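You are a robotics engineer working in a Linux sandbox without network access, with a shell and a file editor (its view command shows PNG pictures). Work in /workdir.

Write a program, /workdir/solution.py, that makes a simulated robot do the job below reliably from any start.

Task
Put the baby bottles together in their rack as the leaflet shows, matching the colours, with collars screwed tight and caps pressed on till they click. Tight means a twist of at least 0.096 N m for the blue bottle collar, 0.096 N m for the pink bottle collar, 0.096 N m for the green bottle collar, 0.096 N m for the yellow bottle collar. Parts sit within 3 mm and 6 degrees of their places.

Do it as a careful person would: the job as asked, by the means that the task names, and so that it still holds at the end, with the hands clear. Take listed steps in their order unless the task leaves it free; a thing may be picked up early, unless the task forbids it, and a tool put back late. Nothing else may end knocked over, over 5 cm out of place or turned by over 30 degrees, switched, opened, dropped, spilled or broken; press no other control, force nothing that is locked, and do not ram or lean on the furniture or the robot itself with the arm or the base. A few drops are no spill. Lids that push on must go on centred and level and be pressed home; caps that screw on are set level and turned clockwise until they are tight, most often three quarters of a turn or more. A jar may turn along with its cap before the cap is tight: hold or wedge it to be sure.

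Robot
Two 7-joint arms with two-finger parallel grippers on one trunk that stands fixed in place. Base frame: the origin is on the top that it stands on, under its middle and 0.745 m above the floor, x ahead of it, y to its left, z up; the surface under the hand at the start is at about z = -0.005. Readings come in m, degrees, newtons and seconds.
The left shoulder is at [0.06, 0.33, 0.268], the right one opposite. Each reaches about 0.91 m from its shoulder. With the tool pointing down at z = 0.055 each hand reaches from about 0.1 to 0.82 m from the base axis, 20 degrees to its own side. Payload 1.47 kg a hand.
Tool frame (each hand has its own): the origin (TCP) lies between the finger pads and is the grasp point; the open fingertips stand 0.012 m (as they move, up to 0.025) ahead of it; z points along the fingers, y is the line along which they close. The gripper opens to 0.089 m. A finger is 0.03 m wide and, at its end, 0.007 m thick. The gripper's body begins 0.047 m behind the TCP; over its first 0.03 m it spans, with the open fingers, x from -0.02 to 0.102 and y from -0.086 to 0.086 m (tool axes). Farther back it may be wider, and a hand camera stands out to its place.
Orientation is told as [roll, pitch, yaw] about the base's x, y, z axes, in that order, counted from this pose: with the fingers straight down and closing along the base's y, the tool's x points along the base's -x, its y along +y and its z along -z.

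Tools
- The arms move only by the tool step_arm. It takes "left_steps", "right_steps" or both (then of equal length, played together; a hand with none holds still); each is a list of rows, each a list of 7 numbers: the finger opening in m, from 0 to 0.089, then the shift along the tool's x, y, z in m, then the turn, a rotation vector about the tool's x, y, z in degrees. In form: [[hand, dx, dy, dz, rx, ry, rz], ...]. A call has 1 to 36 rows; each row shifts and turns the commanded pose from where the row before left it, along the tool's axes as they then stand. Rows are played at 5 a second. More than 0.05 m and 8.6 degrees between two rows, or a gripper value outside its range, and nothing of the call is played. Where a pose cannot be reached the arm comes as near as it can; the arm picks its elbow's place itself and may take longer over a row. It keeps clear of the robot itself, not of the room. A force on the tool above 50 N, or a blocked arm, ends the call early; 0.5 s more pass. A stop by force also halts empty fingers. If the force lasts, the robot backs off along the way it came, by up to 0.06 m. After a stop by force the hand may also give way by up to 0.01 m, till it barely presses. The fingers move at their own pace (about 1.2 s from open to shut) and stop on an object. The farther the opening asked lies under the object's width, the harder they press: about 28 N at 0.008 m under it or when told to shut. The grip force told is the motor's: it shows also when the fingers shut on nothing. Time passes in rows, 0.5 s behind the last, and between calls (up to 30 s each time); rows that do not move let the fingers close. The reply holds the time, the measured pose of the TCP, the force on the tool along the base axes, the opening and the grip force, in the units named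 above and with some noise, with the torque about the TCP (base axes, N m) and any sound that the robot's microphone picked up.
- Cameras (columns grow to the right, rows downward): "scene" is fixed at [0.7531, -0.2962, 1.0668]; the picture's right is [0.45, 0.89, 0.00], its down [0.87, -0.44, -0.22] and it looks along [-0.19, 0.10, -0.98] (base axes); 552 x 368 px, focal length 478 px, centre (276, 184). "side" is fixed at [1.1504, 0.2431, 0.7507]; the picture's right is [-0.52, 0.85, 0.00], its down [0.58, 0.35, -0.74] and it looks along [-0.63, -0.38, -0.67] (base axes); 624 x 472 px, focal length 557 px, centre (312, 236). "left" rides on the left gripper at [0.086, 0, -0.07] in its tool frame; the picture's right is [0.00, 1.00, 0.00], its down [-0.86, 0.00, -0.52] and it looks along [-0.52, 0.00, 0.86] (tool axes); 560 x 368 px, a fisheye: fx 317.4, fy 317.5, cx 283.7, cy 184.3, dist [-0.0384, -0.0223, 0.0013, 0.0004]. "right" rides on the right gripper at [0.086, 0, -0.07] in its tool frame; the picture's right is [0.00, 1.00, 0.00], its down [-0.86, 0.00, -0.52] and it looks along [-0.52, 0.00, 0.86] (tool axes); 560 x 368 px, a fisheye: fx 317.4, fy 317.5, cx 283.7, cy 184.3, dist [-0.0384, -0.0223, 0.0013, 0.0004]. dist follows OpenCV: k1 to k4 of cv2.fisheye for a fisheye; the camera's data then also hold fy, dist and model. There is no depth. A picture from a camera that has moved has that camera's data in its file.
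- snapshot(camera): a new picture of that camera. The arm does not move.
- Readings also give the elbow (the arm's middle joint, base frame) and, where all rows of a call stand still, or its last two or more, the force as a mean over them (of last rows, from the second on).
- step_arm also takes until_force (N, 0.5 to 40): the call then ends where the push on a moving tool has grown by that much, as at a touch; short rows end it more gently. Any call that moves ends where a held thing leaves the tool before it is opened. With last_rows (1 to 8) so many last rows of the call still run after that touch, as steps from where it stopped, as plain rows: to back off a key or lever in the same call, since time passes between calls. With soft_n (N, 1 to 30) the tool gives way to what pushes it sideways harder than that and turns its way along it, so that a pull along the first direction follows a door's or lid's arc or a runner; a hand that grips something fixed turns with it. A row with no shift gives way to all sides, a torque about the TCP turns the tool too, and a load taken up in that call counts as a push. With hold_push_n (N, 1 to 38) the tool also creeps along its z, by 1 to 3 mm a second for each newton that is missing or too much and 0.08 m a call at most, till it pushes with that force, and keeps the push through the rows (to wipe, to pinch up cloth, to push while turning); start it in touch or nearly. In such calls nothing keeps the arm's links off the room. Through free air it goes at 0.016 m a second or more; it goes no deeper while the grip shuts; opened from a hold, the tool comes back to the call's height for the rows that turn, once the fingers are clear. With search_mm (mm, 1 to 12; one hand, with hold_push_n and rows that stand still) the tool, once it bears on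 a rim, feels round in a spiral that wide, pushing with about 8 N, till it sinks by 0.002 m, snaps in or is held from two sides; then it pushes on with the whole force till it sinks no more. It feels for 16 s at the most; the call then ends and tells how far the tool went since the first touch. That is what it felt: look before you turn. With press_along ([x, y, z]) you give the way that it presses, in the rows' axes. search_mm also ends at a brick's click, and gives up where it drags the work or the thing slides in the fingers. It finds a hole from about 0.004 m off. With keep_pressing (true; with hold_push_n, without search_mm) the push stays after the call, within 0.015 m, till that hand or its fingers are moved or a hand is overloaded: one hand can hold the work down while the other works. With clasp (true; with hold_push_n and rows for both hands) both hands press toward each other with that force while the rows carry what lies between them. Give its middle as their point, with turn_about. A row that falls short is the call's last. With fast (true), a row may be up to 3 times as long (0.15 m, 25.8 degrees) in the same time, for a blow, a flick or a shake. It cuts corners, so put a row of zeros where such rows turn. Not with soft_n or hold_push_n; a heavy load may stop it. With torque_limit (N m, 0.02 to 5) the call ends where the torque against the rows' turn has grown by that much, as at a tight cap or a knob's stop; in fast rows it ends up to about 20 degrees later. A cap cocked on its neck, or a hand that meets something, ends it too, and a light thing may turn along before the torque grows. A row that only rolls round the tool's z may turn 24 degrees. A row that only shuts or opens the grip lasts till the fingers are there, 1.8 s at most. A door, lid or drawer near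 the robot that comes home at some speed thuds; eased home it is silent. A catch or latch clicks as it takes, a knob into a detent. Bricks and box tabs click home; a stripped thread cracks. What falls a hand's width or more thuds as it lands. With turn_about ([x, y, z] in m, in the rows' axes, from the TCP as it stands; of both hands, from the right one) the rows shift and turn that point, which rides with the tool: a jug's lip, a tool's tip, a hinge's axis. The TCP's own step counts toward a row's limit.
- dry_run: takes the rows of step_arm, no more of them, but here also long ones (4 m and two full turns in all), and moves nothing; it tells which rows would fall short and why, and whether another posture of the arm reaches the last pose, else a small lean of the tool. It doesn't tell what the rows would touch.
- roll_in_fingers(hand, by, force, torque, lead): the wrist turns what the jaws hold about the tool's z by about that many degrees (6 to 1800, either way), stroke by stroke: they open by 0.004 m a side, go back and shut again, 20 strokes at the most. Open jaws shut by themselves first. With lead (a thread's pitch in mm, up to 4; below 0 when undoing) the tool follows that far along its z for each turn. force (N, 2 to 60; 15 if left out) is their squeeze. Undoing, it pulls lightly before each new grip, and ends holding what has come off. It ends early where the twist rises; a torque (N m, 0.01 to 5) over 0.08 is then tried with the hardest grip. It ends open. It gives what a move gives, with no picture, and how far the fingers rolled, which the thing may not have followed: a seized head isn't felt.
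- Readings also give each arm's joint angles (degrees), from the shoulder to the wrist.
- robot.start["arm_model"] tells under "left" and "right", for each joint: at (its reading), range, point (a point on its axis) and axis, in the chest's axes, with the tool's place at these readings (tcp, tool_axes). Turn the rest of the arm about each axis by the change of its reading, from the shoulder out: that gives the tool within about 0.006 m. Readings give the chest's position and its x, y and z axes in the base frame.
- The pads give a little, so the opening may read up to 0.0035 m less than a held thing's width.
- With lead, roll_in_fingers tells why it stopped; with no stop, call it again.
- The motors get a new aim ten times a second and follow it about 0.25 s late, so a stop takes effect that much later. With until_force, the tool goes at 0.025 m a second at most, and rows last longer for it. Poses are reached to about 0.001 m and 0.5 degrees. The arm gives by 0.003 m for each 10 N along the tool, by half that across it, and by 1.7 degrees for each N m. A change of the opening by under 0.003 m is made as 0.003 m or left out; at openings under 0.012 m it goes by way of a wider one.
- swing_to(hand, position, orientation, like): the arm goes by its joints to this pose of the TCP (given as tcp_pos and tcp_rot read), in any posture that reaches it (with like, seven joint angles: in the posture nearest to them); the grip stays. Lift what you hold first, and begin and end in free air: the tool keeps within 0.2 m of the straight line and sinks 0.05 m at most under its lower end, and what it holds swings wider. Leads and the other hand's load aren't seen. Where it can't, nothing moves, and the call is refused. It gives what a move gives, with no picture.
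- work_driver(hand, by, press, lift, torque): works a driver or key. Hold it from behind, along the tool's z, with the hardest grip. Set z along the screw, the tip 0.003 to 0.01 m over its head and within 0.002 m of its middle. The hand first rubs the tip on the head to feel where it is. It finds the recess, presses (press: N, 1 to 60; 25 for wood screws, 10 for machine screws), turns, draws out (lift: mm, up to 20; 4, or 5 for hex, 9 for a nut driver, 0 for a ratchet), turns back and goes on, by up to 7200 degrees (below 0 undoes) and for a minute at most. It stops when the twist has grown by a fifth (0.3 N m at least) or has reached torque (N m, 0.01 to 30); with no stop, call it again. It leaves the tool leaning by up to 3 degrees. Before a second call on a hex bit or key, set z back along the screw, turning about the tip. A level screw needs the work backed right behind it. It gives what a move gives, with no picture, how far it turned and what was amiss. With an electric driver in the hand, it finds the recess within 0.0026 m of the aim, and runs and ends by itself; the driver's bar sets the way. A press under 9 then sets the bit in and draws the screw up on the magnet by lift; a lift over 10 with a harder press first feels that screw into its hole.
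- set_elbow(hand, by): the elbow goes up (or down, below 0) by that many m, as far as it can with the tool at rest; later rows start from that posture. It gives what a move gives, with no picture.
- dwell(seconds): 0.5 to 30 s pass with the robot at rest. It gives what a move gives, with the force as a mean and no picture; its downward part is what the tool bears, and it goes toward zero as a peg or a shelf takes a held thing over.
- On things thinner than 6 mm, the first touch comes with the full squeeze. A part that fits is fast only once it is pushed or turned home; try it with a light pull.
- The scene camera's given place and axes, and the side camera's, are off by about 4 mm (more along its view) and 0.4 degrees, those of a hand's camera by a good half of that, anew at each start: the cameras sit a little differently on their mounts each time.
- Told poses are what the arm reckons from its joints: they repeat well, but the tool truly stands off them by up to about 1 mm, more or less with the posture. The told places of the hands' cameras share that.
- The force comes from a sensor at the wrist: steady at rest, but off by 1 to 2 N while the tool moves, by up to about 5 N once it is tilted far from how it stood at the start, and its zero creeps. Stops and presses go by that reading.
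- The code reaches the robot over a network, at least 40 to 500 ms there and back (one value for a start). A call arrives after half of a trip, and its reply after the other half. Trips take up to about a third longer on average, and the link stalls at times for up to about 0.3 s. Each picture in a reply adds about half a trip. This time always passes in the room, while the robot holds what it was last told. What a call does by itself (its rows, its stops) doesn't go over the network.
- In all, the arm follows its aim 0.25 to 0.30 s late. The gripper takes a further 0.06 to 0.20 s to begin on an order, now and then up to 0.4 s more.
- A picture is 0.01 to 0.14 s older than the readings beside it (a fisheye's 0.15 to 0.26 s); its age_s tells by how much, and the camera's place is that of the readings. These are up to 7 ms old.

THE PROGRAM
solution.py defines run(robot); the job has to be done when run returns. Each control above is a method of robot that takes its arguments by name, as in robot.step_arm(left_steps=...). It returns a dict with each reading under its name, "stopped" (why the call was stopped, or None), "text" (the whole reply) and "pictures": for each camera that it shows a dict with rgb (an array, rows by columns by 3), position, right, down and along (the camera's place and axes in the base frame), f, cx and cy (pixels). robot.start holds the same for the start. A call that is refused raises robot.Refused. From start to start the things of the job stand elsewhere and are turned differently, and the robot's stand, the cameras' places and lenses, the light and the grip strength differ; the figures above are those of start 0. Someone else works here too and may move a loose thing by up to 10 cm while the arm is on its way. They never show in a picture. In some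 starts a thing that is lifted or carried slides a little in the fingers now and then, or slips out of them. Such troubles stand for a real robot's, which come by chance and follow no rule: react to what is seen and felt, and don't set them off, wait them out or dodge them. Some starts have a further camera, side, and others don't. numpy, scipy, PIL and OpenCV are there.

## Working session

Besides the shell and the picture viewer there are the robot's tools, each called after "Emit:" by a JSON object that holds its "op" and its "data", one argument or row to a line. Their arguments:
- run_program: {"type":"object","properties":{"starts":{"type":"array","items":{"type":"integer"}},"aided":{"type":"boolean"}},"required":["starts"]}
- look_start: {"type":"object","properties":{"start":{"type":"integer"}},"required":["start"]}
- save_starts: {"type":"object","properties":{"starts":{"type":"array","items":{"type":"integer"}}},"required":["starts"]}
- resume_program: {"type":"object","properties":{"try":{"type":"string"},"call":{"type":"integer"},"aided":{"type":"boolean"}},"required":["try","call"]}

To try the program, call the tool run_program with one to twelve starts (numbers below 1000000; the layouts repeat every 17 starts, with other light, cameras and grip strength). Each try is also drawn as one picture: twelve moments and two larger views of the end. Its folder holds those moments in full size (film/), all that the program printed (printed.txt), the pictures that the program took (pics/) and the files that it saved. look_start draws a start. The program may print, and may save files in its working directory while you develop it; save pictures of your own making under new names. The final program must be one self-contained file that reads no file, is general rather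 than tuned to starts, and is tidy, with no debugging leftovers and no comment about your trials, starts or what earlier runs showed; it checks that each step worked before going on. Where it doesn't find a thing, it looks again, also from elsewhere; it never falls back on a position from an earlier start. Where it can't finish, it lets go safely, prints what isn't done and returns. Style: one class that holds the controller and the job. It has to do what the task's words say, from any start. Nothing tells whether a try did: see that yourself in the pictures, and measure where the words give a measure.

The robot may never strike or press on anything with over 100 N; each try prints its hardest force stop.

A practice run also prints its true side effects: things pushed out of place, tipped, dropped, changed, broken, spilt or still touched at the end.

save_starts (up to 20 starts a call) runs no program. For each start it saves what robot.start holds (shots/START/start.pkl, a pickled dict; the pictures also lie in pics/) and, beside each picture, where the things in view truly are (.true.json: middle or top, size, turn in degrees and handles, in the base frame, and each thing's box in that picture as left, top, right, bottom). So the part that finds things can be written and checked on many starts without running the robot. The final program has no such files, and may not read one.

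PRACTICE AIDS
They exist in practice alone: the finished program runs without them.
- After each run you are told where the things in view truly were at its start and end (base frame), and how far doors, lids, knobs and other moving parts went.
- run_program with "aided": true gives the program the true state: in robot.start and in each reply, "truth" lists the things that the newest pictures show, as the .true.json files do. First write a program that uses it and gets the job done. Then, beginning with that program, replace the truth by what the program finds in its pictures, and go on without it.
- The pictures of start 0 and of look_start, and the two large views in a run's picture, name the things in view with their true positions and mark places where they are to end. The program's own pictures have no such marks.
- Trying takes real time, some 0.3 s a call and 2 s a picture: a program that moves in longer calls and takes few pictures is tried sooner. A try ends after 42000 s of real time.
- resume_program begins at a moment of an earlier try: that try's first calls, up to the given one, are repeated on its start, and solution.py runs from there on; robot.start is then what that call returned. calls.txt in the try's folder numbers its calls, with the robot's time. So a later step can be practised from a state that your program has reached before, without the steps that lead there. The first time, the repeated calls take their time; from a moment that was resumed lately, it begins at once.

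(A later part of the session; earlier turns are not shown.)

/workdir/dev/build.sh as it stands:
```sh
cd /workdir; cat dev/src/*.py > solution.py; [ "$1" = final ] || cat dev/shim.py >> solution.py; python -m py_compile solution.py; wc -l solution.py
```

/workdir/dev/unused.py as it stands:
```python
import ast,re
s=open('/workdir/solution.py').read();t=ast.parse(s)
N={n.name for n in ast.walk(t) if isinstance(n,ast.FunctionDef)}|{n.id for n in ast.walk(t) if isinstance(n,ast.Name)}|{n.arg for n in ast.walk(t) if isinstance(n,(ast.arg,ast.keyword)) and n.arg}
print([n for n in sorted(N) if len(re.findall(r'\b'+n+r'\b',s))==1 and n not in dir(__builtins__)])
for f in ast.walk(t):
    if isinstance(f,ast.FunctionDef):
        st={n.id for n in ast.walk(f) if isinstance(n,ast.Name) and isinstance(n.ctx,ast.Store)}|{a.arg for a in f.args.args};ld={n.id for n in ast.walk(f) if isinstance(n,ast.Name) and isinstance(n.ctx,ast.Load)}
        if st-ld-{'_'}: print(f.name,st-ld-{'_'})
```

```bash
cd /workdir && sed -n 341,700p dev/src/e_job.py; cat dev/shim.py; cat dev/drop_off.txt
```

```text
            mount(view, self.arm.mounting)
            mask_fingers(view, 3)
        return view

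    def follow(self, part, views, others):
        """Refines a part's pose as the hand nears it, and makes sure that it is still there."""
        latest = fit(part, views[-1:], SLIDING, (8, 5, 3, 2, 2), others)
        if latest.score < GONE[part.kind] or np.linalg.norm(latest.place - part.place) > 0.01:
            raise RuntimeError("it is no longer where it was")
        every = part.views[:4] + views[-2:]
        part = fit(part, every, (0.003, 0.003, 0.003, 5, 5, 5), (8, 5, 3, 2, 2), others)
        return fit(settle(part, every, self.mat, others), views, SLIDING, (6, 4, 2, 2), others)

    def see_held(self, view):
        """Notes how the part sits in the fingers if it clearly slid down or turned there."""
        closing, across = self.tool.axes[:, 1], self.held.axes[1]
        down = unit(closing * closing[2] - Z)
        axes = np.stack([np.cross(closing, down), closing, down], axis=1)
        squeezed = max(1 - self.reading("width") / self.held.grip.width, 0)
        part = changed(absolute(self.tool, self.held), squash=np.eye(3) - squeezed * np.outer(across, across))
        pads = Record(place=to_base(part, Z * part.grip.height), axes=np.eye(3))

        def scored(guess):
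            return changed(guess, score=fit(guess, [view], (0.0005, 0.0005, 0.0005, 0, 0, 0), (3, 2, 2)).score)

        def trial(slide, swing):
            guess = absolute(Record(place=pads.place + down * slide, axes=turn(closing * swing)), relative(pads, part))
            return scored(fit(guess, [view], (0, 0.001, 0.003, 0, 3 * bool(swing), 0), (12, 8, 5, 3, 2), axes=axes))

        score, slides = scored(part).score, np.arange(0, PROFILES[part.kind][-1, 1] / 3, 0.004)
        for enough, changes in ((SURE, grid(slides, [0])), (LIKELY, grid(slides[:3:2], np.arange(-36, 37, 8)))):
            if score < enough:
                slid = likeliest(trial(*change) for change in changes)
                if slid.score > score + 0.15:
                    self.held = changed(relative(self.tool, slid), squash=np.eye(3))
                score = max(score, slid.score)

    def see_place(self, colour, views):
        """Makes sure that the rack is where it was, and gives the place of the foot of this colour's bottle."""
        placed = self.seated(COLOURS)
        rack = fit(self.rack, views, (0.002, 0.002, 0, 0, 0, 1), (6, 4, 2, 2), self.parts(*placed), riders=placed)
        if rack.score < GONE["rack"]:
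            raise RuntimeError("the rack is no longer where it was")
        self.rack = rack
        if not (stack := self.seated([colour])):
            return self.seat("bottle", colour).place
        bottle = fit(stack[0], views, (0.001, 0.001, 0, 0, 0, 0), (4, 3, 2, 2), self.parts(*stack), riders=stack[1:])
        if bottle.score < GONE["bottle"]:
            if ("collar", colour) not in self.done:
                self.placed -= {(kind, colour) for kind in PROFILES}
                self.done &= self.placed
            raise RuntimeError("the bottle is no longer where it was")
        return bottle.place

    def examine(self, kind, colour):
        """Looks at a placed part from two sides, and takes it for loose again unless it sits right."""
        foot, views = self.seat("bottle", colour).place, []
        if self.reach(self.hand, foot) > 0.62:
            self.use(min(SIDES, key=lambda hand: self.reach(hand, foot)))
        sides = self.rack.axes @ tool_axes(np.array([100, 260]))
        for axes in sorted(sides, key=lambda axes: -np.sum(axes * self.tool.axes)):
            self.travel(Record(place=foot + Z * 0.195, axes=axes))
            views.append(self.look())
        foot, seat = self.see_place(colour, views), self.seat(kind, colour)
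        guess = changed(seat, place=foot + Z * (SET_DOWN[kind] + HOME[kind]) / 2)
        part = fit(guess, views, (0.005, 0.005, 0.005, 5, 5, 5), (12, 8, 5, 3, 2, 2), self.parts(seat))
        place = guess.place + middle(part) - middle(guess)
        astray = np.linalg.norm((place - foot)[:2]) > 0.005 or place[2] > foot[2] + SET_DOWN[kind] + 0.0035
        if part.score < 0.35 or astray or angle_between(part.axes[:, 2], Z) > MOST_TILT[kind]:
            self.placed.remove((kind, colour))
            self.loose.append(part)
            raise RuntimeError("it does not sit right")
        return changed(seat, place=place)

    # What is where

    def seat(self, kind, colour):
        """A part as it is to end."""
        place = to_base(self.rack, hole_offset(colour) + Z * (HOME[kind] - HOLE_DEPTH))
        return Record(kind=kind, colour="tan" if kind == "teat" else colour, place=place, axes=np.eye(3))

    def seated(self, colours):
        return [self.seat(kind, colour) for kind in PROFILES for colour in colours if (kind, colour) in self.placed]

    def parts(self, *but):
        """All parts, loose, placed or held, but for those that are given."""
        parts = self.loose + self.seated(COLOURS) + ([absolute(self.tool, self.held)] if self.held else [])
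        return [part for part in parts if not any(np.array_equal(part.place, other.place) for other in but)]

    def obstacles(self, *but):
        """Points over all that the hand must keep off."""
        but = [absolute(self.tool, self.held)] if self.held else but
        clouds = [self.leaflet] + [surface(part) for part in self.parts(*but)]
        for arm in self.arms.values():
            clouds += [arm.shoulder + circle(24) * COLUMN_RADIUS - Z * drop for drop in np.arange(0.1, 0.27, 0.02)]
        if self.rack:
            clouds.append(to_base(self.rack, grid(*(np.arange(*span, 0.006) for span in RACK_OUTLINE), [0])))
        return np.vstack(clouds)

    def ceiling(self):
        """The height above which a part can be carried anywhere."""
        return self.mat.place[2] + (0.14 if all(kind == "bottle" for kind, _ in self.placed) else 0.175)

    def reach(self, hand, place):
        return np.linalg.norm((place - self.arms[hand].shoulder)[..., :2], axis=-1)

    # Planning

    def plan(self, hand, poses, costs, blocks, ups=Z, rise=0.0, but=()):
        """The best of these poses for the hand to come down to along `ups`, from `rise` higher, if any will do."""
        arm, obstacles = self.arms[hand], self.obstacles(*but)
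        ups = np.broadcast_to(ups, poses.place.shape)
        hovers = shifted(poses, ups * rise / ups[:, 2:])
        (low, reached), (high, above) = joint_angles(arm, poses), joint_angles(arm, hovers)
        body_clear = floor_room(poses, blocks[-1 - len(HAND_BLOCKS):], self.mat) > 0.005
        usable = reached & above & body_clear & (np.abs(low - high).max(axis=1) < 70)
        costs = costs + np.abs(low[:, 6]) / 40 + np.maximum(np.abs(low[:, 4]) - 60, 0) / 4
        best = None
        for i in np.flatnonzero(usable)[np.argsort(costs[usable])]:
            if best and costs[i] >= best.cost:
                break
            way = Record(place=np.linspace(poses.place[i], hovers.place[i], int(rise / 0.02) + 1), axes=poses.axes[i])
            near = obstacles[np.linalg.norm(obstacles - poses.place[i], axis=1) < 0.4]
            room = min(block_room(way, blocks, near), link_room(arm, np.array([low[i], high[i]]), obstacles))
            cost = costs[i] + 60 * (1 - room / AMPLE) ** 3
            if room > 0.003 and (not best or cost < best.cost):
                best = Record(hand=hand, pose=select(poses, i), hover=select(hovers, i), up=ups[i],
                              cost=cost, index=i, room=room)
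        return best

    def plan_grasp(self, part, seat, mishaps=0, skew=0):
        """The best way to take a part that is bound for this seat; after mishaps others get a chance."""
        plans = []
        doubtful = angle_between(part.axes[:, 2], Z) > 3 and (part.kind == "teat" or mishaps > 0 or skew != 0)
        for grip in GRIPS[part.kind]:
            poses, leans, costs = grasps(part, grip, self.mat, skew)
            if not len(costs):
                continue
            costs += (leans - 40) * (leans > MOST_SLANT + RIGHTING[part.kind])
            costs += self.random.uniform(0, 8 * mishaps, len(costs))
            closing = poses.axes[:, :, 1]
            ups = unit(unit(Z - closing * closing[:, 2:]) - poses.axes[:, :, 2])
            rise = max(self.ceiling() - surface(part)[:, 2].min(), 0.07)
            blocks = np.vstack([finger_blocks(grip.width), hand_blocks(grip.width + SLACK)])
            for hand in SIDES:
                in_reach = self.reach(hand, seat.place) < 0.66 + 0.003 * leans
                direct = in_reach & (leans < MOST_LEAN) & (grip.fits and not doubtful)
                extra = 60 * ~direct + 10 * (not grip.fits) + 2 * (hand != self.hand)
                if way := self.plan(hand, poses, costs + extra, blocks, ups, rise, [part]):
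                    plans.append(changed(way, part=part, grip=grip, direct=direct[way.index]))
        return min(plans, key=lambda plan: plan.cost, default=None)

    def choose(self, seat, mishaps):
        """A way to take a loose part that belongs on this seat, or else one that is in the way."""
        wanted = [part for part in self.loose if (part.kind, part.colour) == (seat.kind, seat.colour)]
        if not wanted:
            raise RuntimeError("it is not to be seen")
        wanted.sort(key=lambda part: (middle(part)[2] < self.mat.place[2] + 0.09, part.place[1]))
        on_seat = [part for part in self.loose if inside(seat.kind, to_local(seat, surface(part)), 0.003).any()]
        firsts = on_seat or wanted
        gaps = [np.linalg.norm(middle(part) - middle(firsts[0])) for part in self.loose]
        neighbours = [self.loose[i] for i in np.argsort(gaps)[1:] if gaps[i] < 0.12]
        for parts, skew in ((firsts, 0), (firsts, 25), (firsts, -25), (neighbours, 0)):
            for part in parts:
                if plan := self.plan_grasp(part, seat, mishaps, skew):
                    return changed(plan, direct=plan.direct and any(part is other for other in wanted))
        raise RuntimeError("there is no room to grip it")

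    def plan_seating(self, kind, colour):
        axes = turn(np.outer(np.arange(0, 360, 10), Z)) @ holding(self.held, np.zeros(3), self.tool.axes).axes
        target = self.seat("bottle", colour).place + Z * SET_DOWN[kind]
        poses = Record(place=target - axes @ self.held.place, axes=axes)
        costs = 6 * np.abs(axes[:, :, 1] @ self.rack.axes[:, 1])
        blocks = hand_blocks(self.held.grip.width + 0.012)
        return self.plan(self.hand, poses, costs, blocks, rise=max(self.ceiling() - target[2], 0.075))

    def plan_aside(self, seat):
        """A way to stand the held part on the mat, or else to lay it down, so that the next grip is a better one."""
        held, spots = self.held, self.free_spots(seat)
        indices, yaws, tilts = grid(range(len(spots)), range(0, 360, 15), [*range(-45, 46, 5), -90, 90, -120, 120]).T
        pitches = np.degrees(np.arctan2(held.axes[0, 2], -held.axes[2, 2])) + tilts
        standing = np.abs(tilts) <= RIGHTING[held.kind]
        axes = tool_axes(yaws, pitches)
        places = spots[indices] - axes @ middle(held)
        places[:, 2] = self.mat.place[2] - (axes[:, 2] @ surface(held).T).min(axis=1)
        slants = angle_between(axes[:, :, 2], -Z)
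        costs = 4 * indices + np.abs(tilts) * np.where(standing, 1, 5) + 1.5 * np.maximum(slants - 45, 0)
        left, ways = (slants < MOST_SLANT) & (standing | (np.abs(tilts) >= 90)), []
        while len(ways) < 16 and left.any():
            way = self.plan(self.hand, Record(place=places[left], axes=axes[left]), costs[left],
                            hand_blocks(held.grip.width + SLACK), rise=self.ceiling() - self.mat.place[2])
            if not way:
                break
            after = self.plan_grasp(let_go(absolute(way.pose, held), self.mat), seat)
            if after and after.direct and after.room > 0.008:
                return way
            ways.append(changed(way, cost=way.cost + (after.cost if after else 500)))
            best = np.flatnonzero(left)[way.index]
            left &= (indices != indices[best]) | (np.cos(np.radians(yaws - yaws[best])) < 0.8) & ~standing[best]
        if not ways:
            raise RuntimeError("there is no room to set it down")
        return min(ways, key=lambda way: way.cost)

    def free_spots(self, seat):
        """Spots on the mat that this hand and the one nearest the seat can reach, the roomiest and handiest first."""
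        taker = min(SIDES, key=lambda hand: self.reach(hand, seat.place))
        spans = [np.arange(low + 0.04, high - 0.035, 0.015) for low, high in self.mat.limits]
        spots = to_base(self.mat, grid(*spans, [0]))
        free = cdist(spots[:, :2], self.obstacles()[:, :2]).min(axis=1)
        costs = (2000 * np.maximum(0.075 - free, 0) + 100 * np.abs(self.reach(taker, spots) - 0.5)
                 + 1000 * np.maximum(np.maximum(self.reach(self.hand, spots), self.reach(taker, spots)) - 0.66, 0))
        chosen = []
        for i in np.argsort(costs):
            if free[i] > 0.04 and all(np.linalg.norm(spots[i] - spots[j]) > 0.05 for j in chosen):
                chosen.append(i)
        return spots[chosen[:8]]

    # Moving

    @property
    def arm(self):
        return self.arms[self.hand]

    @property
    def tool(self):
        axes = Rotation.from_euler("xyz", self.reading("tcp_rot"), degrees=True).as_matrix() @ TOOL_DOWN
        return Record(place=self.reading("tcp_pos"), axes=axes)

    def reading(self, name):
        return np.array(self.readings[f"{self.hand}_{name}"])

    def call(self, control, **arguments):
        """Runs one of the robot's controls, makes sure that a held part still is, and tells whether it was stopped."""
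        self.readings = getattr(self.robot, control)(**arguments)
        self.clicked |= "snap" in self.readings["text"].partition("heard:")[2]
        if self.held and self.reading("width") < self.held.grip.squeeze + 0.0015:
            self.held = None
            raise RuntimeError("it slipped out of the fingers")
        return bool(self.readings["stopped"])

    def play(self, rows, **options):
        steps = [[float(self.opening), *map(float, row)] for row in rows]
        return self.call("step_arm", **{f"{self.hand}_steps": steps}, **options)

    def grip(self, opening):
        if opening != self.opening:
            self.opening = opening
            self.play([STILL])

    def move(self, pose, step=0.03, **options):
        """Moves the tool straight to a pose, and tells whether it was stopped on the way."""
        goal = relative(self.tool, pose)
        spin = turn_vector(goal.axes)
        count = min(int(max(np.linalg.norm(goal.place) / step, np.linalg.norm(spin) / 8)) + 1, 34)
        rows = [np.r_[goal.place @ turn(spin * row / count), spin] / count for row in range(count)]
        return self.play(rows + [STILL] * 2, **options)

    def approach(self, pose):
        if self.move(pose, until_force=7):
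            raise RuntimeError("the hand met something on its way")

    def touch(self, pose):
        return self.move(pose, 0.0015, until_force=3.5)

    def push(self, rows, force):
        self.play([STILL] * rows, hold_push_n=force, press_along=(-self.give() @ self.tool.axes).tolist())

    def give(self):
        """The way in which the arm gives under a straight push down: up, and somewhat away from the shoulder."""
        return unit(Z + 0.3 * unit((self.tool.place - self.arm.shoulder) * (1, 1, 0)))

    def ease(self):
        """Backs off until the hand bears no more."""
        for _ in range(6):
            force = self.reading("contact_force")[2] - self.unloaded
            if force < 2:
                return
            self.move(shifted(self.tool, self.give() * 0.00055 * force), 0.004)

    def withdraw(self):
        """Lifts the hand, with what it holds, above everything."""
        lowest = surface(absolute(self.tool, self.held))[:, 2].min() if self.held else self.tool.place[2] - 0.025
        up = unit(3 * Z - self.tool.axes[:, 2])
        if lowest < self.ceiling():
            self.move(shifted(self.tool, up * (self.ceiling() - lowest) / up[2]))

    def travel(self, goal):
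        """Swings the arm to a pose in free air, by way of points higher up and further out if need be."""
        arm, obstacles, blocks = self.arm, self.obstacles(), hand_blocks(self.opening)
        if self.held:
            load = surface(self.held)
            blocks = np.vstack([blocks, [np.stack([load.min(axis=0), load.max(axis=0)], axis=1)]])
        detours = [[shifted(end, away) for end in ends] for away in ((0, 0, 0.05), (0.06, 0, 0.05), (0.03, 0, 0.13))
                   for ends in ([goal], [self.tool], [self.tool, goal])]
        best = Record(room=-1)
        for route in ([*stops, goal] for stops in [[], *detours]):
            poses = Record(place=np.array([pose.place for pose in route]), axes=np.array([pose.axes for pose in route]))
            angles, reached = joint_angles(arm, poses)
            if reached[:-1].all():
                starts = [self.reading("joint angles"), *angles[:-1]]
                path = np.linspace(starts, angles, 16, axis=1).reshape(-1, 7)[1:-1]
                room = min(block_room(arm_pose(arm, path), blocks, obstacles), link_room(arm, path, obstacles))
                if room > best.room + 0.002:
                    best = Record(room=room, route=route, angles=angles)
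                if room > 0.8 * AMPLE:
                    break
        for pose, angles in zip(best.route, best.angles):
            if self.swing(pose, angles):
                raise RuntimeError("the arm was stopped on its way")

    def swing(self, pose, angles):
        """Goes to a pose by the joints, or in straight pieces along that way, and tells whether it was stopped."""
        orientation = Rotation.from_matrix(pose.axes @ TOOL_DOWN).as_euler("xyz", degrees=True)
        try:
            return self.call("swing_to", hand=self.hand, position=pose.place.tolist(), orientation=orientation.tolist(),
                             like=angles.tolist())
        except self.robot.Refused:
            path = arm_pose(self.arm, np.linspace(self.reading("joint angles"), angles, 6))
            return any(self.move(stop) for stop in [*(select(path, i) for i in range(1, 5)), pose])

    def park(self):
        self.grip(OPEN)
        side = self.arm.side
        self.travel(Record(place=np.array([0.36, side * 0.52, 0.35]), axes=tool_axes(180 + side * 20)))

    def use(self, hand):
        if hand != self.hand:
            self.park()
            self.hand = hand


def run(robot):
    BottleAssembly(robot).run()


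# ---------------------------------------------------------------- development shim
import pickle as _pk, sys as _sys, time as _tm, traceback as _tb
np.set_printoptions(precision=4, suppress=True, linewidth=250)
_fit, _Base = fit, BottleAssembly
_D = Record(log=None, truth=None, shots=[], job=None, n=0, fits=[], states={})
def _log(*a): print(*a, file=_D.log, flush=True)
def _bare(p): return changed(p, views=[])
def _stack():
    f, names = _sys._getframe(2), []
    while f:
        if 'self' in f.f_locals and f.f_locals['self'] is _D.job and f.f_code.co_name not in ('call', 'play', 'run', 'attempt', 'assemble', 'bring') and names[-1:] != [f.f_code.co_name]: names.append(f.f_code.co_name)
        f = f.f_back
    return '.'.join(names[::-1])
def _true(p):
    T = _D.truth
    T = (T['things'] if isinstance(T, dict) else T) or []
    L = [t for t in T if t['name'].split()[-1] == p.kind and (p.kind == 'teat' or t['name'].startswith(p.colour))]
    return min(L, key=lambda t: np.linalg.norm(middle(p) - t['centre']), default=None)
def _desc(p):
    s = f"{p.kind} {getattr(p, 'colour', '')} {middle(p)} tilt {angle_between(p.axes[:, 2], Z):.1f} score {getattr(p, 'score', 0):.2f}"
    if p.kind == 'rack': return s + f' yaw {turn_vector(p.axes)[2]:.2f}'
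    t = _true(p)
    return s + (f" ERR {np.round((middle(p) - t['centre']) * 1000, 1)} truetilt {t['tilt']} yaw {t['yaw']}" if t else '')
def fit(thing, views, *a, **k):
    p = _fit(thing, views, *a, **k); who = _sys._getframe(1).f_code.co_name
    if who in ('follow', 'see_held', 'see_place', 'examine', 'prepare'): _log('    fit', who, _desc(p))
    return p
class BottleAssembly(_Base):
    def call(s, control, **k):
        where = _stack()
        try: return super().call(control, **k)
        finally:
            L, h = s.readings, s.hand; _D.n += 1
            extra = [l for l in L['text'].split('\n') if not l.startswith(('left_', 'right_', 'chest', 'time', 'stops so', 'stopped in', 'left joints a', 'right joints a'))]
            if any('leant' in l or 'thud' in l or 'crack' in l for l in extra): print('!!', L['time'], where, extra)
            if control != 'dwell' or extra:
                _log(_D.n, f"t{L['time']}", where, h[0], L[h + '_tcp_pos'], L[h + '_tcp_rot'], 'F', L[h + '_contact_force'], 'Tz', L[h + '_torque'][2], 'w', L[h + '_width'], L[h + '_gripper_force'], 'q', np.round(L[h + '_joint angles']).astype(int).tolist(), L['stopped'] or '', extra or '')
    def look(s):
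        robot = s.robot
        class Spy:
            def __getattr__(_, n): return getattr(robot, n)
            def snapshot(_, **k):
                r = robot.snapshot(**k); _D.truth = r.get('truth'); _D.n += 1; return r
        s.robot = Spy()
        try: v = super().look()
        finally: s.robot = robot
        _D.shots.append(dict(n=_D.n, where=_stack(), view={k: np.copy(x) if k == 'white' else x for k, x in vars(v).items() if k not in ('rgb', 'free', 'tints')}, tool=s.tool, held=s.held and _bare(s.held), rack=s.rack, mat=s.mat, parts=[_bare(p) for p in s.parts()], truth=_D.truth, job=getattr(s, 'job', None)))
        return v
    def attempt(s, kind, colour):
        s.job = (kind, colour); _log('=====', kind, colour, 'call', _D.n)
        _D.states[_D.n] = _pk.dumps({k: [_bare(p) for p in x] if k == 'loose' else x and _bare(x) if k == 'held' else x for k, x in vars(s).items() if k not in ('robot', 'readings')})
        return super().attempt(kind, colour)
    def assemble(s, kind, colour):
        try: return super().assemble(kind, colour)
        except RuntimeError as e: _log('MISHAP', e); raise
    def find_parts(s, views):
        r = super().find_parts(views); _log('SURVEY', r, _desc(s.rack), [(a.mounting, a.least_turn) for a in s.arms.values()])
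        for p in s.loose: _log('    ', _desc(p))
        return r
    def pick(s, plan):
        _log('PLAN', plan.hand, _desc(plan.part), f'lean {angle_between(plan.part.axes[:, 2], -plan.pose.axes[:, 2]):.0f} cost {plan.cost:.0f} room {plan.room:.4f} direct {plan.direct}')
        return super().pick(plan)
    def put_in(s, kind, colour, way):
        import os, json
        P = json.load(open('/workdir/dev/drop.txt')) if os.path.exists('/workdir/dev/drop.txt') else {}
        if not hasattr(_D, 'rng'): _D.rng = np.random.default_rng(int(abs(s.rack.place[1]) * 1e7))
        if not s.mishaps[kind, colour] and _D.rng.random() < P.get(kind, 0):
            f = _D.rng.uniform(0, 1); _log('FORCED DROP', round(f, 2))
            s.move(changed(s.tool, place=s.tool.place + f * (way.hover.place - s.tool.place)))
            o = s.opening; s.grip(s.held.grip.width + 0.004); s.grip(o)
        return super().put_in(kind, colour, way)
    def follow(s, *a):
        p = super().follow(*a); _log('    => follow', _desc(p)); return p
def run(robot):
    _D.log = open('log.txt', 'w'); t0 = _tm.time()
    try:
        if 'arm_model' in robot.start: _D.job = BottleAssembly(robot)
        else:
            name, n = open('/workdir/dev/resume.txt').read().split(); _D.job = j = BottleAssembly.__new__(BottleAssembly); _D.n = int(n)
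            vars(j).update(_pk.loads(_pk.load(open(f'/workdir/runs/{name}/meta.pkl', 'rb'))['states'][int(n)])); j.robot, j.readings, j.prepare = robot, robot.start, j.survey
        _D.job.run()
    except Exception: print(_tb.format_exc()[-900:]); _log(_tb.format_exc())
    finally:
        _pk.dump(dict(shots=_D.shots, states=_D.states), open('meta.pkl', 'wb')); print(f'[{_tm.time() - t0:.0f}s real, cpu {_tm.process_time():.0f}]')
{"bottle":0.15,"teat":0.4,"collar":0.4,"cap":0.4}
```

```bash
cd /workdir && echo '{"bottle":0.15,"teat":0.25,"collar":0.2,"cap":0.2}' > dev/drop.txt && sh dev/build.sh && python dev/unused.py; ls runs | tail -3
```

```text
1502 solution.py
['__getattr__', '__init__', 'borderMode', 'file', 'flush', 'indexing', 'initial', 'like', 'linewidth', 'precision', 'search_mm', 'seconds', 'suppress', 'torque_limit']
assemble {'s'}
pick {'s'}
follow {'s'}
023_start116
023_start117
023_start118
```

Emit:
{"op": "run_program", "data": {
  "starts": [140,141,145,150,151],
  "aided": true
}}

```text
start 140: the program ran to its end; ended at 2711 s after 1421 calls; force stops 0; side effects: none; picture: runs/024_start140/film.png
truly, at the start (base frame, m): blue baby bottle middle [0.487, -0.223, 0.055], turned -135.0 degrees; bottle teat middle [0.665, -0.333, 0.021], turned -34.0 degrees; pink baby bottle middle [0.263, 0.359, 0.021], turned 92.0 degrees; bottle teat middle [0.606, 0.036, 0.027], turned -108.0 degrees; green baby bottle middle [0.445, 0.26, 0.055], turned 85.0 degrees; bottle teat middle [0.565, 0.096, 0.027], turned 15.0 degrees; yellow baby bottle middle [0.361, -0.205, 0.044], turned -11.0 degrees; bottle teat middle [0.588, 0.349, 0.027], turned -74.0 degrees; blue bottle collar middle [0.593, 0.194, 0.015], turned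 -2.0 degrees; blue bottle cap middle [0.727, -0.323, 0.018], turned -86.0 degrees; pink bottle collar middle [0.562, -0.18, 0.015], turned 97.0 degrees; pink bottle cap middle [0.688, 0.277, 0.018], turned 39.0 degrees; green bottle collar middle [0.629, -0.056, 0.015], turned 89.0 degrees; green bottle cap middle [0.73, -0.193, 0.018], turned -155.0 degrees; yellow bottle collar middle [0.353, 0.238, 0.013], turned -166.0 degrees; yellow bottle cap middle [0.68, 0.148, 0.018], turned 51.0 degrees
truly, at the end (base frame, m): blue baby bottle middle [0.494, -0.089, 0.06], turned -33.0 degrees; bottle teat middle [0.495, -0.089, 0.127], turned -131.0 degrees; pink baby bottle middle [0.486, -0.012, 0.06], turned 135.0 degrees; bottle teat middle [0.486, -0.012, 0.127], turned 175.0 degrees; green baby bottle middle [0.478, 0.065, 0.06], turned -32.0 degrees; bottle teat middle [0.469, 0.142, 0.127], turned -39.0 degrees; yellow baby bottle middle [0.469, 0.143, 0.06], turned -62.0 degrees; bottle teat middle [0.478, 0.066, 0.127], turned 77.0 degrees; blue bottle collar middle [0.494, -0.089, 0.108], turned 89.0 degrees; blue bottle cap middle [0.494, -0.089, 0.133], turned -135.0 degrees; pink bottle collar middle [0.486, -0.012, 0.108], turned 168.0 degrees; pink bottle cap middle [0.486, -0.012, 0.133], turned -38.0 degrees; green bottle collar middle [0.478, 0.065, 0.108], turned 111.0 degrees; green bottle cap middle [0.478, 0.065, 0.133], turned -65.0 degrees; yellow bottle collar middle [0.469, 0.143, 0.108], turned -32.0 degrees; yellow bottle cap middle [0.469, 0.143, 0.133], turned -30.0 degrees
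The bottle for the blue place: it is no longer where it was.
!! 987.9 put_in.travel.swing ['heard: thud', 'stopped (right hand): the held thing left the tool; the commanded pose is now the measured one']
The teat for the pink place: it slipped out of the fingers.
!! 1132.2 grip ['heard: thud']
The teat for the green place: it slipped out of the fingers.
!! 1236.1 put_in.travel.swing ['heard: thud', 'stopped (left hand): the held thing left the tool; the commanded pose is now the measured one']
The teat for the green place: it slipped out of the fingers.
!! 2141.3 grip ['heard: thud']
The cap for the blue place: it slipped out of the fingers.
All four bottles are put together.
[2926s real, cpu 220]

start 141: the program ran to its end; ended at 2698 s after 1675 calls; force stops 0; side effects: none; picture: runs/024_start141/film.png
truly, at the start (base frame, m): blue baby bottle middle [0.445, -0.277, 0.058], turned -65.0 degrees; bottle teat middle [0.331, -0.306, 0.024], turned -82.0 degrees; pink baby bottle middle [0.527, 0.282, 0.058], turned 61.0 degrees; bottle teat middle [0.586, -0.102, 0.03], turned 126.0 degrees; green baby bottle middle [0.742, 0.11, 0.049], turned 179.0 degrees; bottle teat middle [0.645, -0.036, 0.03], turned 128.0 degrees; yellow baby bottle middle [0.426, -0.404, 0.058], turned -40.0 degrees; bottle teat middle [0.673, 0.091, 0.03], turned -13.0 degrees; blue bottle collar middle [0.591, 0.044, 0.018], turned -108.0 degrees; blue bottle cap middle [0.631, -0.376, 0.027], turned 84.0 degrees; pink bottle collar middle [0.515, -0.314, 0.018], turned 178.0 degrees; pink bottle cap middle [0.431, 0.22, 0.027], turned 180.0 degrees; green bottle collar middle [0.607, -0.237, 0.018], turned 111.0 degrees; green bottle cap middle [0.539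, -0.453, 0.028], turned -85.0 degrees; yellow bottle collar middle [0.577, 0.167, 0.018], turned -67.0 degrees; yellow bottle cap middle [0.759, 0.18, 0.021], turned -10.0 degrees
truly, at the end (base frame, m): blue baby bottle middle [0.465, -0.182, 0.063], turned -25.0 degrees; bottle teat middle [0.465, -0.181, 0.13], turned -63.0 degrees; pink baby bottle middle [0.48, -0.107, 0.063], turned -24.0 degrees; bottle teat middle [0.481, -0.106, 0.13], turned -166.0 degrees; green baby bottle middle [0.493, -0.028, 0.063], turned 52.0 degrees; bottle teat middle [0.493, -0.028, 0.13], turned 148.0 degrees; yellow baby bottle middle [0.508, 0.048, 0.063], turned -113.0 degrees; bottle teat middle [0.508, 0.048, 0.13], turned 123.0 degrees; blue bottle collar middle [0.465, -0.182, 0.112], turned 105.0 degrees; blue bottle cap middle [0.465, -0.182, 0.136], turned 175.0 degrees; pink bottle collar middle [0.562, -0.31, 0.018], turned 74.0 degrees; pink bottle cap middle [0.431, 0.22, 0.027], turned -180.0 degrees; green bottle collar middle [0.493, -0.028, 0.112], turned 138.0 degrees; green bottle cap middle [0.493, -0.028, 0.136], turned -106.0 degrees; yellow bottle collar middle [0.508, 0.048, 0.112], turned 65.0 degrees; yellow bottle cap middle [0.508, 0.048, 0.136], turned -100.0 degrees
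!! 123.7 grip ['heard: thud']
The bottle for the blue place: it slipped out of the fingers.
!! 567.9 grip ['heard: thud']
The teat for the blue place: it slipped out of the fingers.
!! 942.4 grip ['heard: thud']
The collar for the pink place: it slipped out of the fingers.
The collar for the pink place: it slipped out of the fingers.
The collar for the pink place: found no grip that fits its place.
The collar for the pink place: found no grip that fits its place.
!! 2063.5 grip ['heard: thud']
The cap for the green place: it slipped out of the fingers.
The collar for the pink place: it does not go into its place.
The collar for the pink place: found no grip that fits its place.
Not done: collar for the pink place, cap for the pink place.
[3020s real, cpu 272]

start 145: the program ran to its end; ended at 2996 s after 1522 calls; force stops 0; side effects: none; picture: runs/024_start145/film.png
truly, at the start (base frame, m): blue baby bottle middle [0.469, -0.064, 0.057], turned 157.0 degrees; bottle teat middle [0.577, -0.461, 0.021], turned -101.0 degrees; pink baby bottle middle [0.523, 0.261, 0.057], turned -60.0 degrees; bottle teat middle [0.638, 0.117, 0.028], turned 2.0 degrees; green baby bottle middle [0.798, 0.14, 0.048], turned -5.0 degrees; bottle teat middle [0.695, -0.031, 0.028], turned 10.0 degrees; yellow baby bottle middle [0.679, -0.436, 0.057], turned -16.0 degrees; bottle teat middle [0.665, 0.29, 0.019], turned -74.0 degrees; blue bottle collar middle [0.697, 0.035, 0.017], turned 83.0 degrees; blue bottle cap middle [0.393, -0.397, 0.024], turned 162.0 degrees; pink bottle collar middle [0.771, -0.177, 0.008], turned -20.0 degrees; pink bottle cap middle [0.48, 0.058, 0.028], turned 121.0 degrees; green bottle collar middle [0.663, -0.223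, 0.017], turned 83.0 degrees; green bottle cap middle [0.729, -0.26, 0.025], turned 165.0 degrees; yellow bottle collar middle [0.808, 0.215, 0.008], turned 27.0 degrees; yellow bottle cap middle [0.548, 0.173, 0.028], turned -145.0 degrees
truly, at the end (base frame, m): blue baby bottle middle [0.533, -0.191, 0.062], turned 122.0 degrees; bottle teat middle [0.533, -0.19, 0.128], turned -7.0 degrees; pink baby bottle middle [0.543, -0.115, 0.062], turned -150.0 degrees; bottle teat middle [0.554, -0.038, 0.128], turned 34.0 degrees; green baby bottle middle [0.554, -0.038, 0.062], turned 123.0 degrees; bottle teat middle [0.544, -0.116, 0.128], turned 117.0 degrees; yellow baby bottle middle [0.563, 0.04, 0.062], turned -74.0 degrees; bottle teat middle [0.563, 0.041, 0.128], turned 52.0 degrees; blue bottle collar middle [0.533, -0.191, 0.11], turned 72.0 degrees; blue bottle cap middle [0.533, -0.191, 0.135], turned -108.0 degrees; pink bottle collar middle [1.489, -0.613, -0.732], turned 57.0 degrees; pink bottle cap middle [0.48, 0.058, 0.028], turned 121.0 degrees; green bottle collar middle [0.554, -0.038, 0.11], turned 14.0 degrees; green bottle cap middle [0.554, -0.038, 0.135], turned -107.0 degrees; yellow bottle collar middle [0.563, 0.04, 0.11], turned 154.0 degrees; yellow bottle cap middle [0.563, 0.04, 0.135], turned 145.0 degrees
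!! 487.5 grip ['heard: thud']
The teat for the blue place: it slipped out of the fingers.
The teat for the pink place: it slipped out of the fingers.
The teat for the pink place: the hand met something on its way.
!! 1097.6 grip ['heard: thud']
The teat for the green place: it slipped out of the fingers.
!! 1466.6 grip ['heard: thud, thud']
!! 1468.0 grip ['heard: thud']
The collar for the pink place: it slipped out of the fingers.
The collar for the pink place: it is not to be seen.
The collar for the pink place: it is not to be seen.
The collar for the pink place: it is not to be seen.
The collar for the pink place: it is not to be seen.
The collar for the pink place: it is not to be seen.
Not done: collar for the pink place, cap for the pink place.
[3496s real, cpu 666]

start 150: the program ran to its end; ended at 2317 s after 1113 calls; force stops 0; side effects: none; picture: runs/024_start150/film.png
truly, at the start (base frame, m): blue baby bottle middle [0.568, -0.309, 0.057], turned -158.0 degrees; bottle teat middle [0.682, -0.309, 0.028], turned 120.0 degrees; pink baby bottle middle [0.457, 0.241, 0.057], turned 171.0 degrees; bottle teat middle [0.575, -0.022, 0.028], turned -93.0 degrees; green baby bottle middle [0.331, 0.287, 0.023], turned -97.0 degrees; bottle teat middle [0.655, 0.002, 0.028], turned 108.0 degrees; yellow baby bottle middle [0.37, -0.285, 0.048], turned 9.0 degrees; bottle teat middle [0.424, -0.037, 0.028], turned 158.0 degrees; blue bottle collar middle [0.633, 0.163, 0.017], turned -113.0 degrees; blue bottle cap middle [0.718, -0.218, 0.019], turned -125.0 degrees; pink bottle collar middle [0.705, -0.092, 0.013], turned -1.0 degrees; pink bottle cap middle [0.56, 0.28, 0.028], turned -162.0 degrees; green bottle collar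 middle [0.52, -0.205, 0.017], turned 46.0 degrees; green bottle cap middle [0.477, -0.327, 0.028], turned 135.0 degrees; yellow bottle collar middle [0.732, 0.01, 0.008], turned 138.0 degrees; yellow bottle cap middle [0.687, 0.303, 0.028], turned -143.0 degrees
truly, at the end (base frame, m): blue baby bottle middle [0.499, -0.115, 0.062], turned -107.0 degrees; bottle teat middle [0.499, -0.115, 0.128], turned 169.0 degrees; pink baby bottle middle [0.499, -0.037, 0.062], turned -46.0 degrees; bottle teat middle [0.5, 0.041, 0.128], turned -170.0 degrees; green baby bottle middle [0.499, 0.041, 0.062], turned 165.0 degrees; bottle teat middle [0.499, 0.118, 0.128], turned 37.0 degrees; yellow baby bottle middle [0.498, 0.118, 0.062], turned -62.0 degrees; bottle teat middle [0.499, -0.037, 0.128], turned -31.0 degrees; blue bottle collar middle [0.499, -0.115, 0.11], turned 129.0 degrees; blue bottle cap middle [0.499, -0.115, 0.135], turned -80.0 degrees; pink bottle collar middle [0.499, -0.037, 0.11], turned -46.0 degrees; pink bottle cap middle [0.499, -0.037, 0.135], turned 100.0 degrees; green bottle collar middle [0.499, 0.041, 0.11], turned 70.0 degrees; green bottle cap middle [0.499, 0.041, 0.135], turned -134.0 degrees; yellow bottle collar middle [0.498, 0.118, 0.11], turned 63.0 degrees; yellow bottle cap middle [0.498, 0.118, 0.135], turned 138.0 degrees
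The bottle for the green place: it slipped out of the fingers.
The teat for the pink place: it slipped out of the fingers.
!! 1063.8 grip ['heard: thud']
The teat for the yellow place: it slipped out of the fingers.
!! 1844.1 move ['heard: thud']
The cap for the blue place: it slipped out of the fingers.
!! 2012.2 grip ['heard: thud']
The cap for the pink place: it slipped out of the fingers.
All four bottles are put together.
[2646s real, cpu 228]

start 151: the program ran to its end; ended at 4007 s after 1872 calls; force stops 0; side effects: by hood3 on the floor; picture: runs/024_start151/film.png
truly, at the start (base frame, m): blue baby bottle middle [0.365, -0.196, 0.055], turned 65.0 degrees; bottle teat middle [0.64, -0.408, 0.017], turned -97.0 degrees; pink baby bottle middle [0.338, 0.211, 0.046], turned 119.0 degrees; bottle teat middle [0.562, 0.028, 0.026], turned -26.0 degrees; green baby bottle middle [0.652, 0.122, 0.055], turned 158.0 degrees; bottle teat middle [0.621, -0.007, 0.026], turned 148.0 degrees; yellow baby bottle middle [0.394, -0.37, 0.055], turned -2.0 degrees; bottle teat middle [0.651, 0.31, 0.021], turned 118.0 degrees; blue bottle collar middle [0.576, 0.097, 0.015], turned 96.0 degrees; blue bottle cap middle [0.681, -0.215, 0.017], turned 7.0 degrees; pink bottle collar middle [0.655, -0.136, 0.013], turned 167.0 degrees; pink bottle cap middle [0.484, 0.304, 0.026], turned 90.0 degrees; green bottle collar middle [0.563, -0.209, 0.015], turned 92.0 degrees; green bottle cap middle [0.523, -0.427, 0.024], turned -21.0 degrees; yellow bottle collar middle [0.735, 0.198, 0.006], turned -39.0 degrees; yellow bottle cap middle [0.531, 0.215, 0.026], turned 134.0 degrees
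truly, at the end (base frame, m): blue baby bottle middle [0.46, -0.163, 0.06], turned -57.0 degrees; bottle teat middle [0.46, -0.163, 0.126], turned 175.0 degrees; pink baby bottle middle [0.468, -0.088, 0.06], turned 90.0 degrees; bottle teat middle [0.478, -0.009, 0.126], turned -104.0 degrees; green baby bottle middle [0.478, -0.009, 0.06], turned -79.0 degrees; bottle teat middle [0.468, -0.089, 0.126], turned 158.0 degrees; yellow baby bottle middle [0.487, 0.069, 0.06], turned -112.0 degrees; bottle teat middle [0.487, 0.069, 0.126], turned 136.0 degrees; blue bottle collar middle [0.46, -0.163, 0.108], turned -101.0 degrees; blue bottle cap middle [0.46, -0.163, 0.133], turned 106.0 degrees; pink bottle collar middle [0.468, -0.088, 0.108], turned -149.0 degrees; pink bottle cap middle [0.468, -0.088, 0.133], turned 5.0 degrees; green bottle collar middle [0.478, -0.009, 0.108], turned 23.0 degrees; green bottle cap middle [0.478, -0.009, 0.133], turned -143.0 degrees; yellow bottle collar middle [0.487, 0.069, 0.108], turned 99.0 degrees; yellow bottle cap middle [0.41, 0.536, -0.722], turned 142.0 degrees
!! 268.3 grip ['heard: thud']
The bottle for the green place: it slipped out of the fingers.
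The bottle for the green place: it slipped out of the fingers.
The bottle for the yellow place: it slipped out of the fingers.
The teat for the blue place: it is no longer where it was.
The teat for the green place: it slipped out of the fingers.
The collar for the blue place: it slipped out of the fingers.
!! 2546.3 grip ['heard: thud']
The collar for the green place: it slipped out of the fingers.
!! 3091.8 put_in.travel.swing ['heard: thud', 'stopped (right hand): the held thing left the tool; the commanded pose is now the measured one']
The cap for the green place: it slipped out of the fingers.
!! 3263.0 grip ['heard: thud']
!! 3264.5 grip ['heard: thud, thud']
The cap for the yellow place: it slipped out of the fingers.
The cap for the yellow place: it is not to be seen.
The cap for the yellow place: it is not to be seen.
The cap for the yellow place: it is not to be seen.
The cap for the yellow place: it is not to be seen.
The cap for the yellow place: it is not to be seen.
Not done: cap for the yellow place.
[4735s real, cpu 1039]
```

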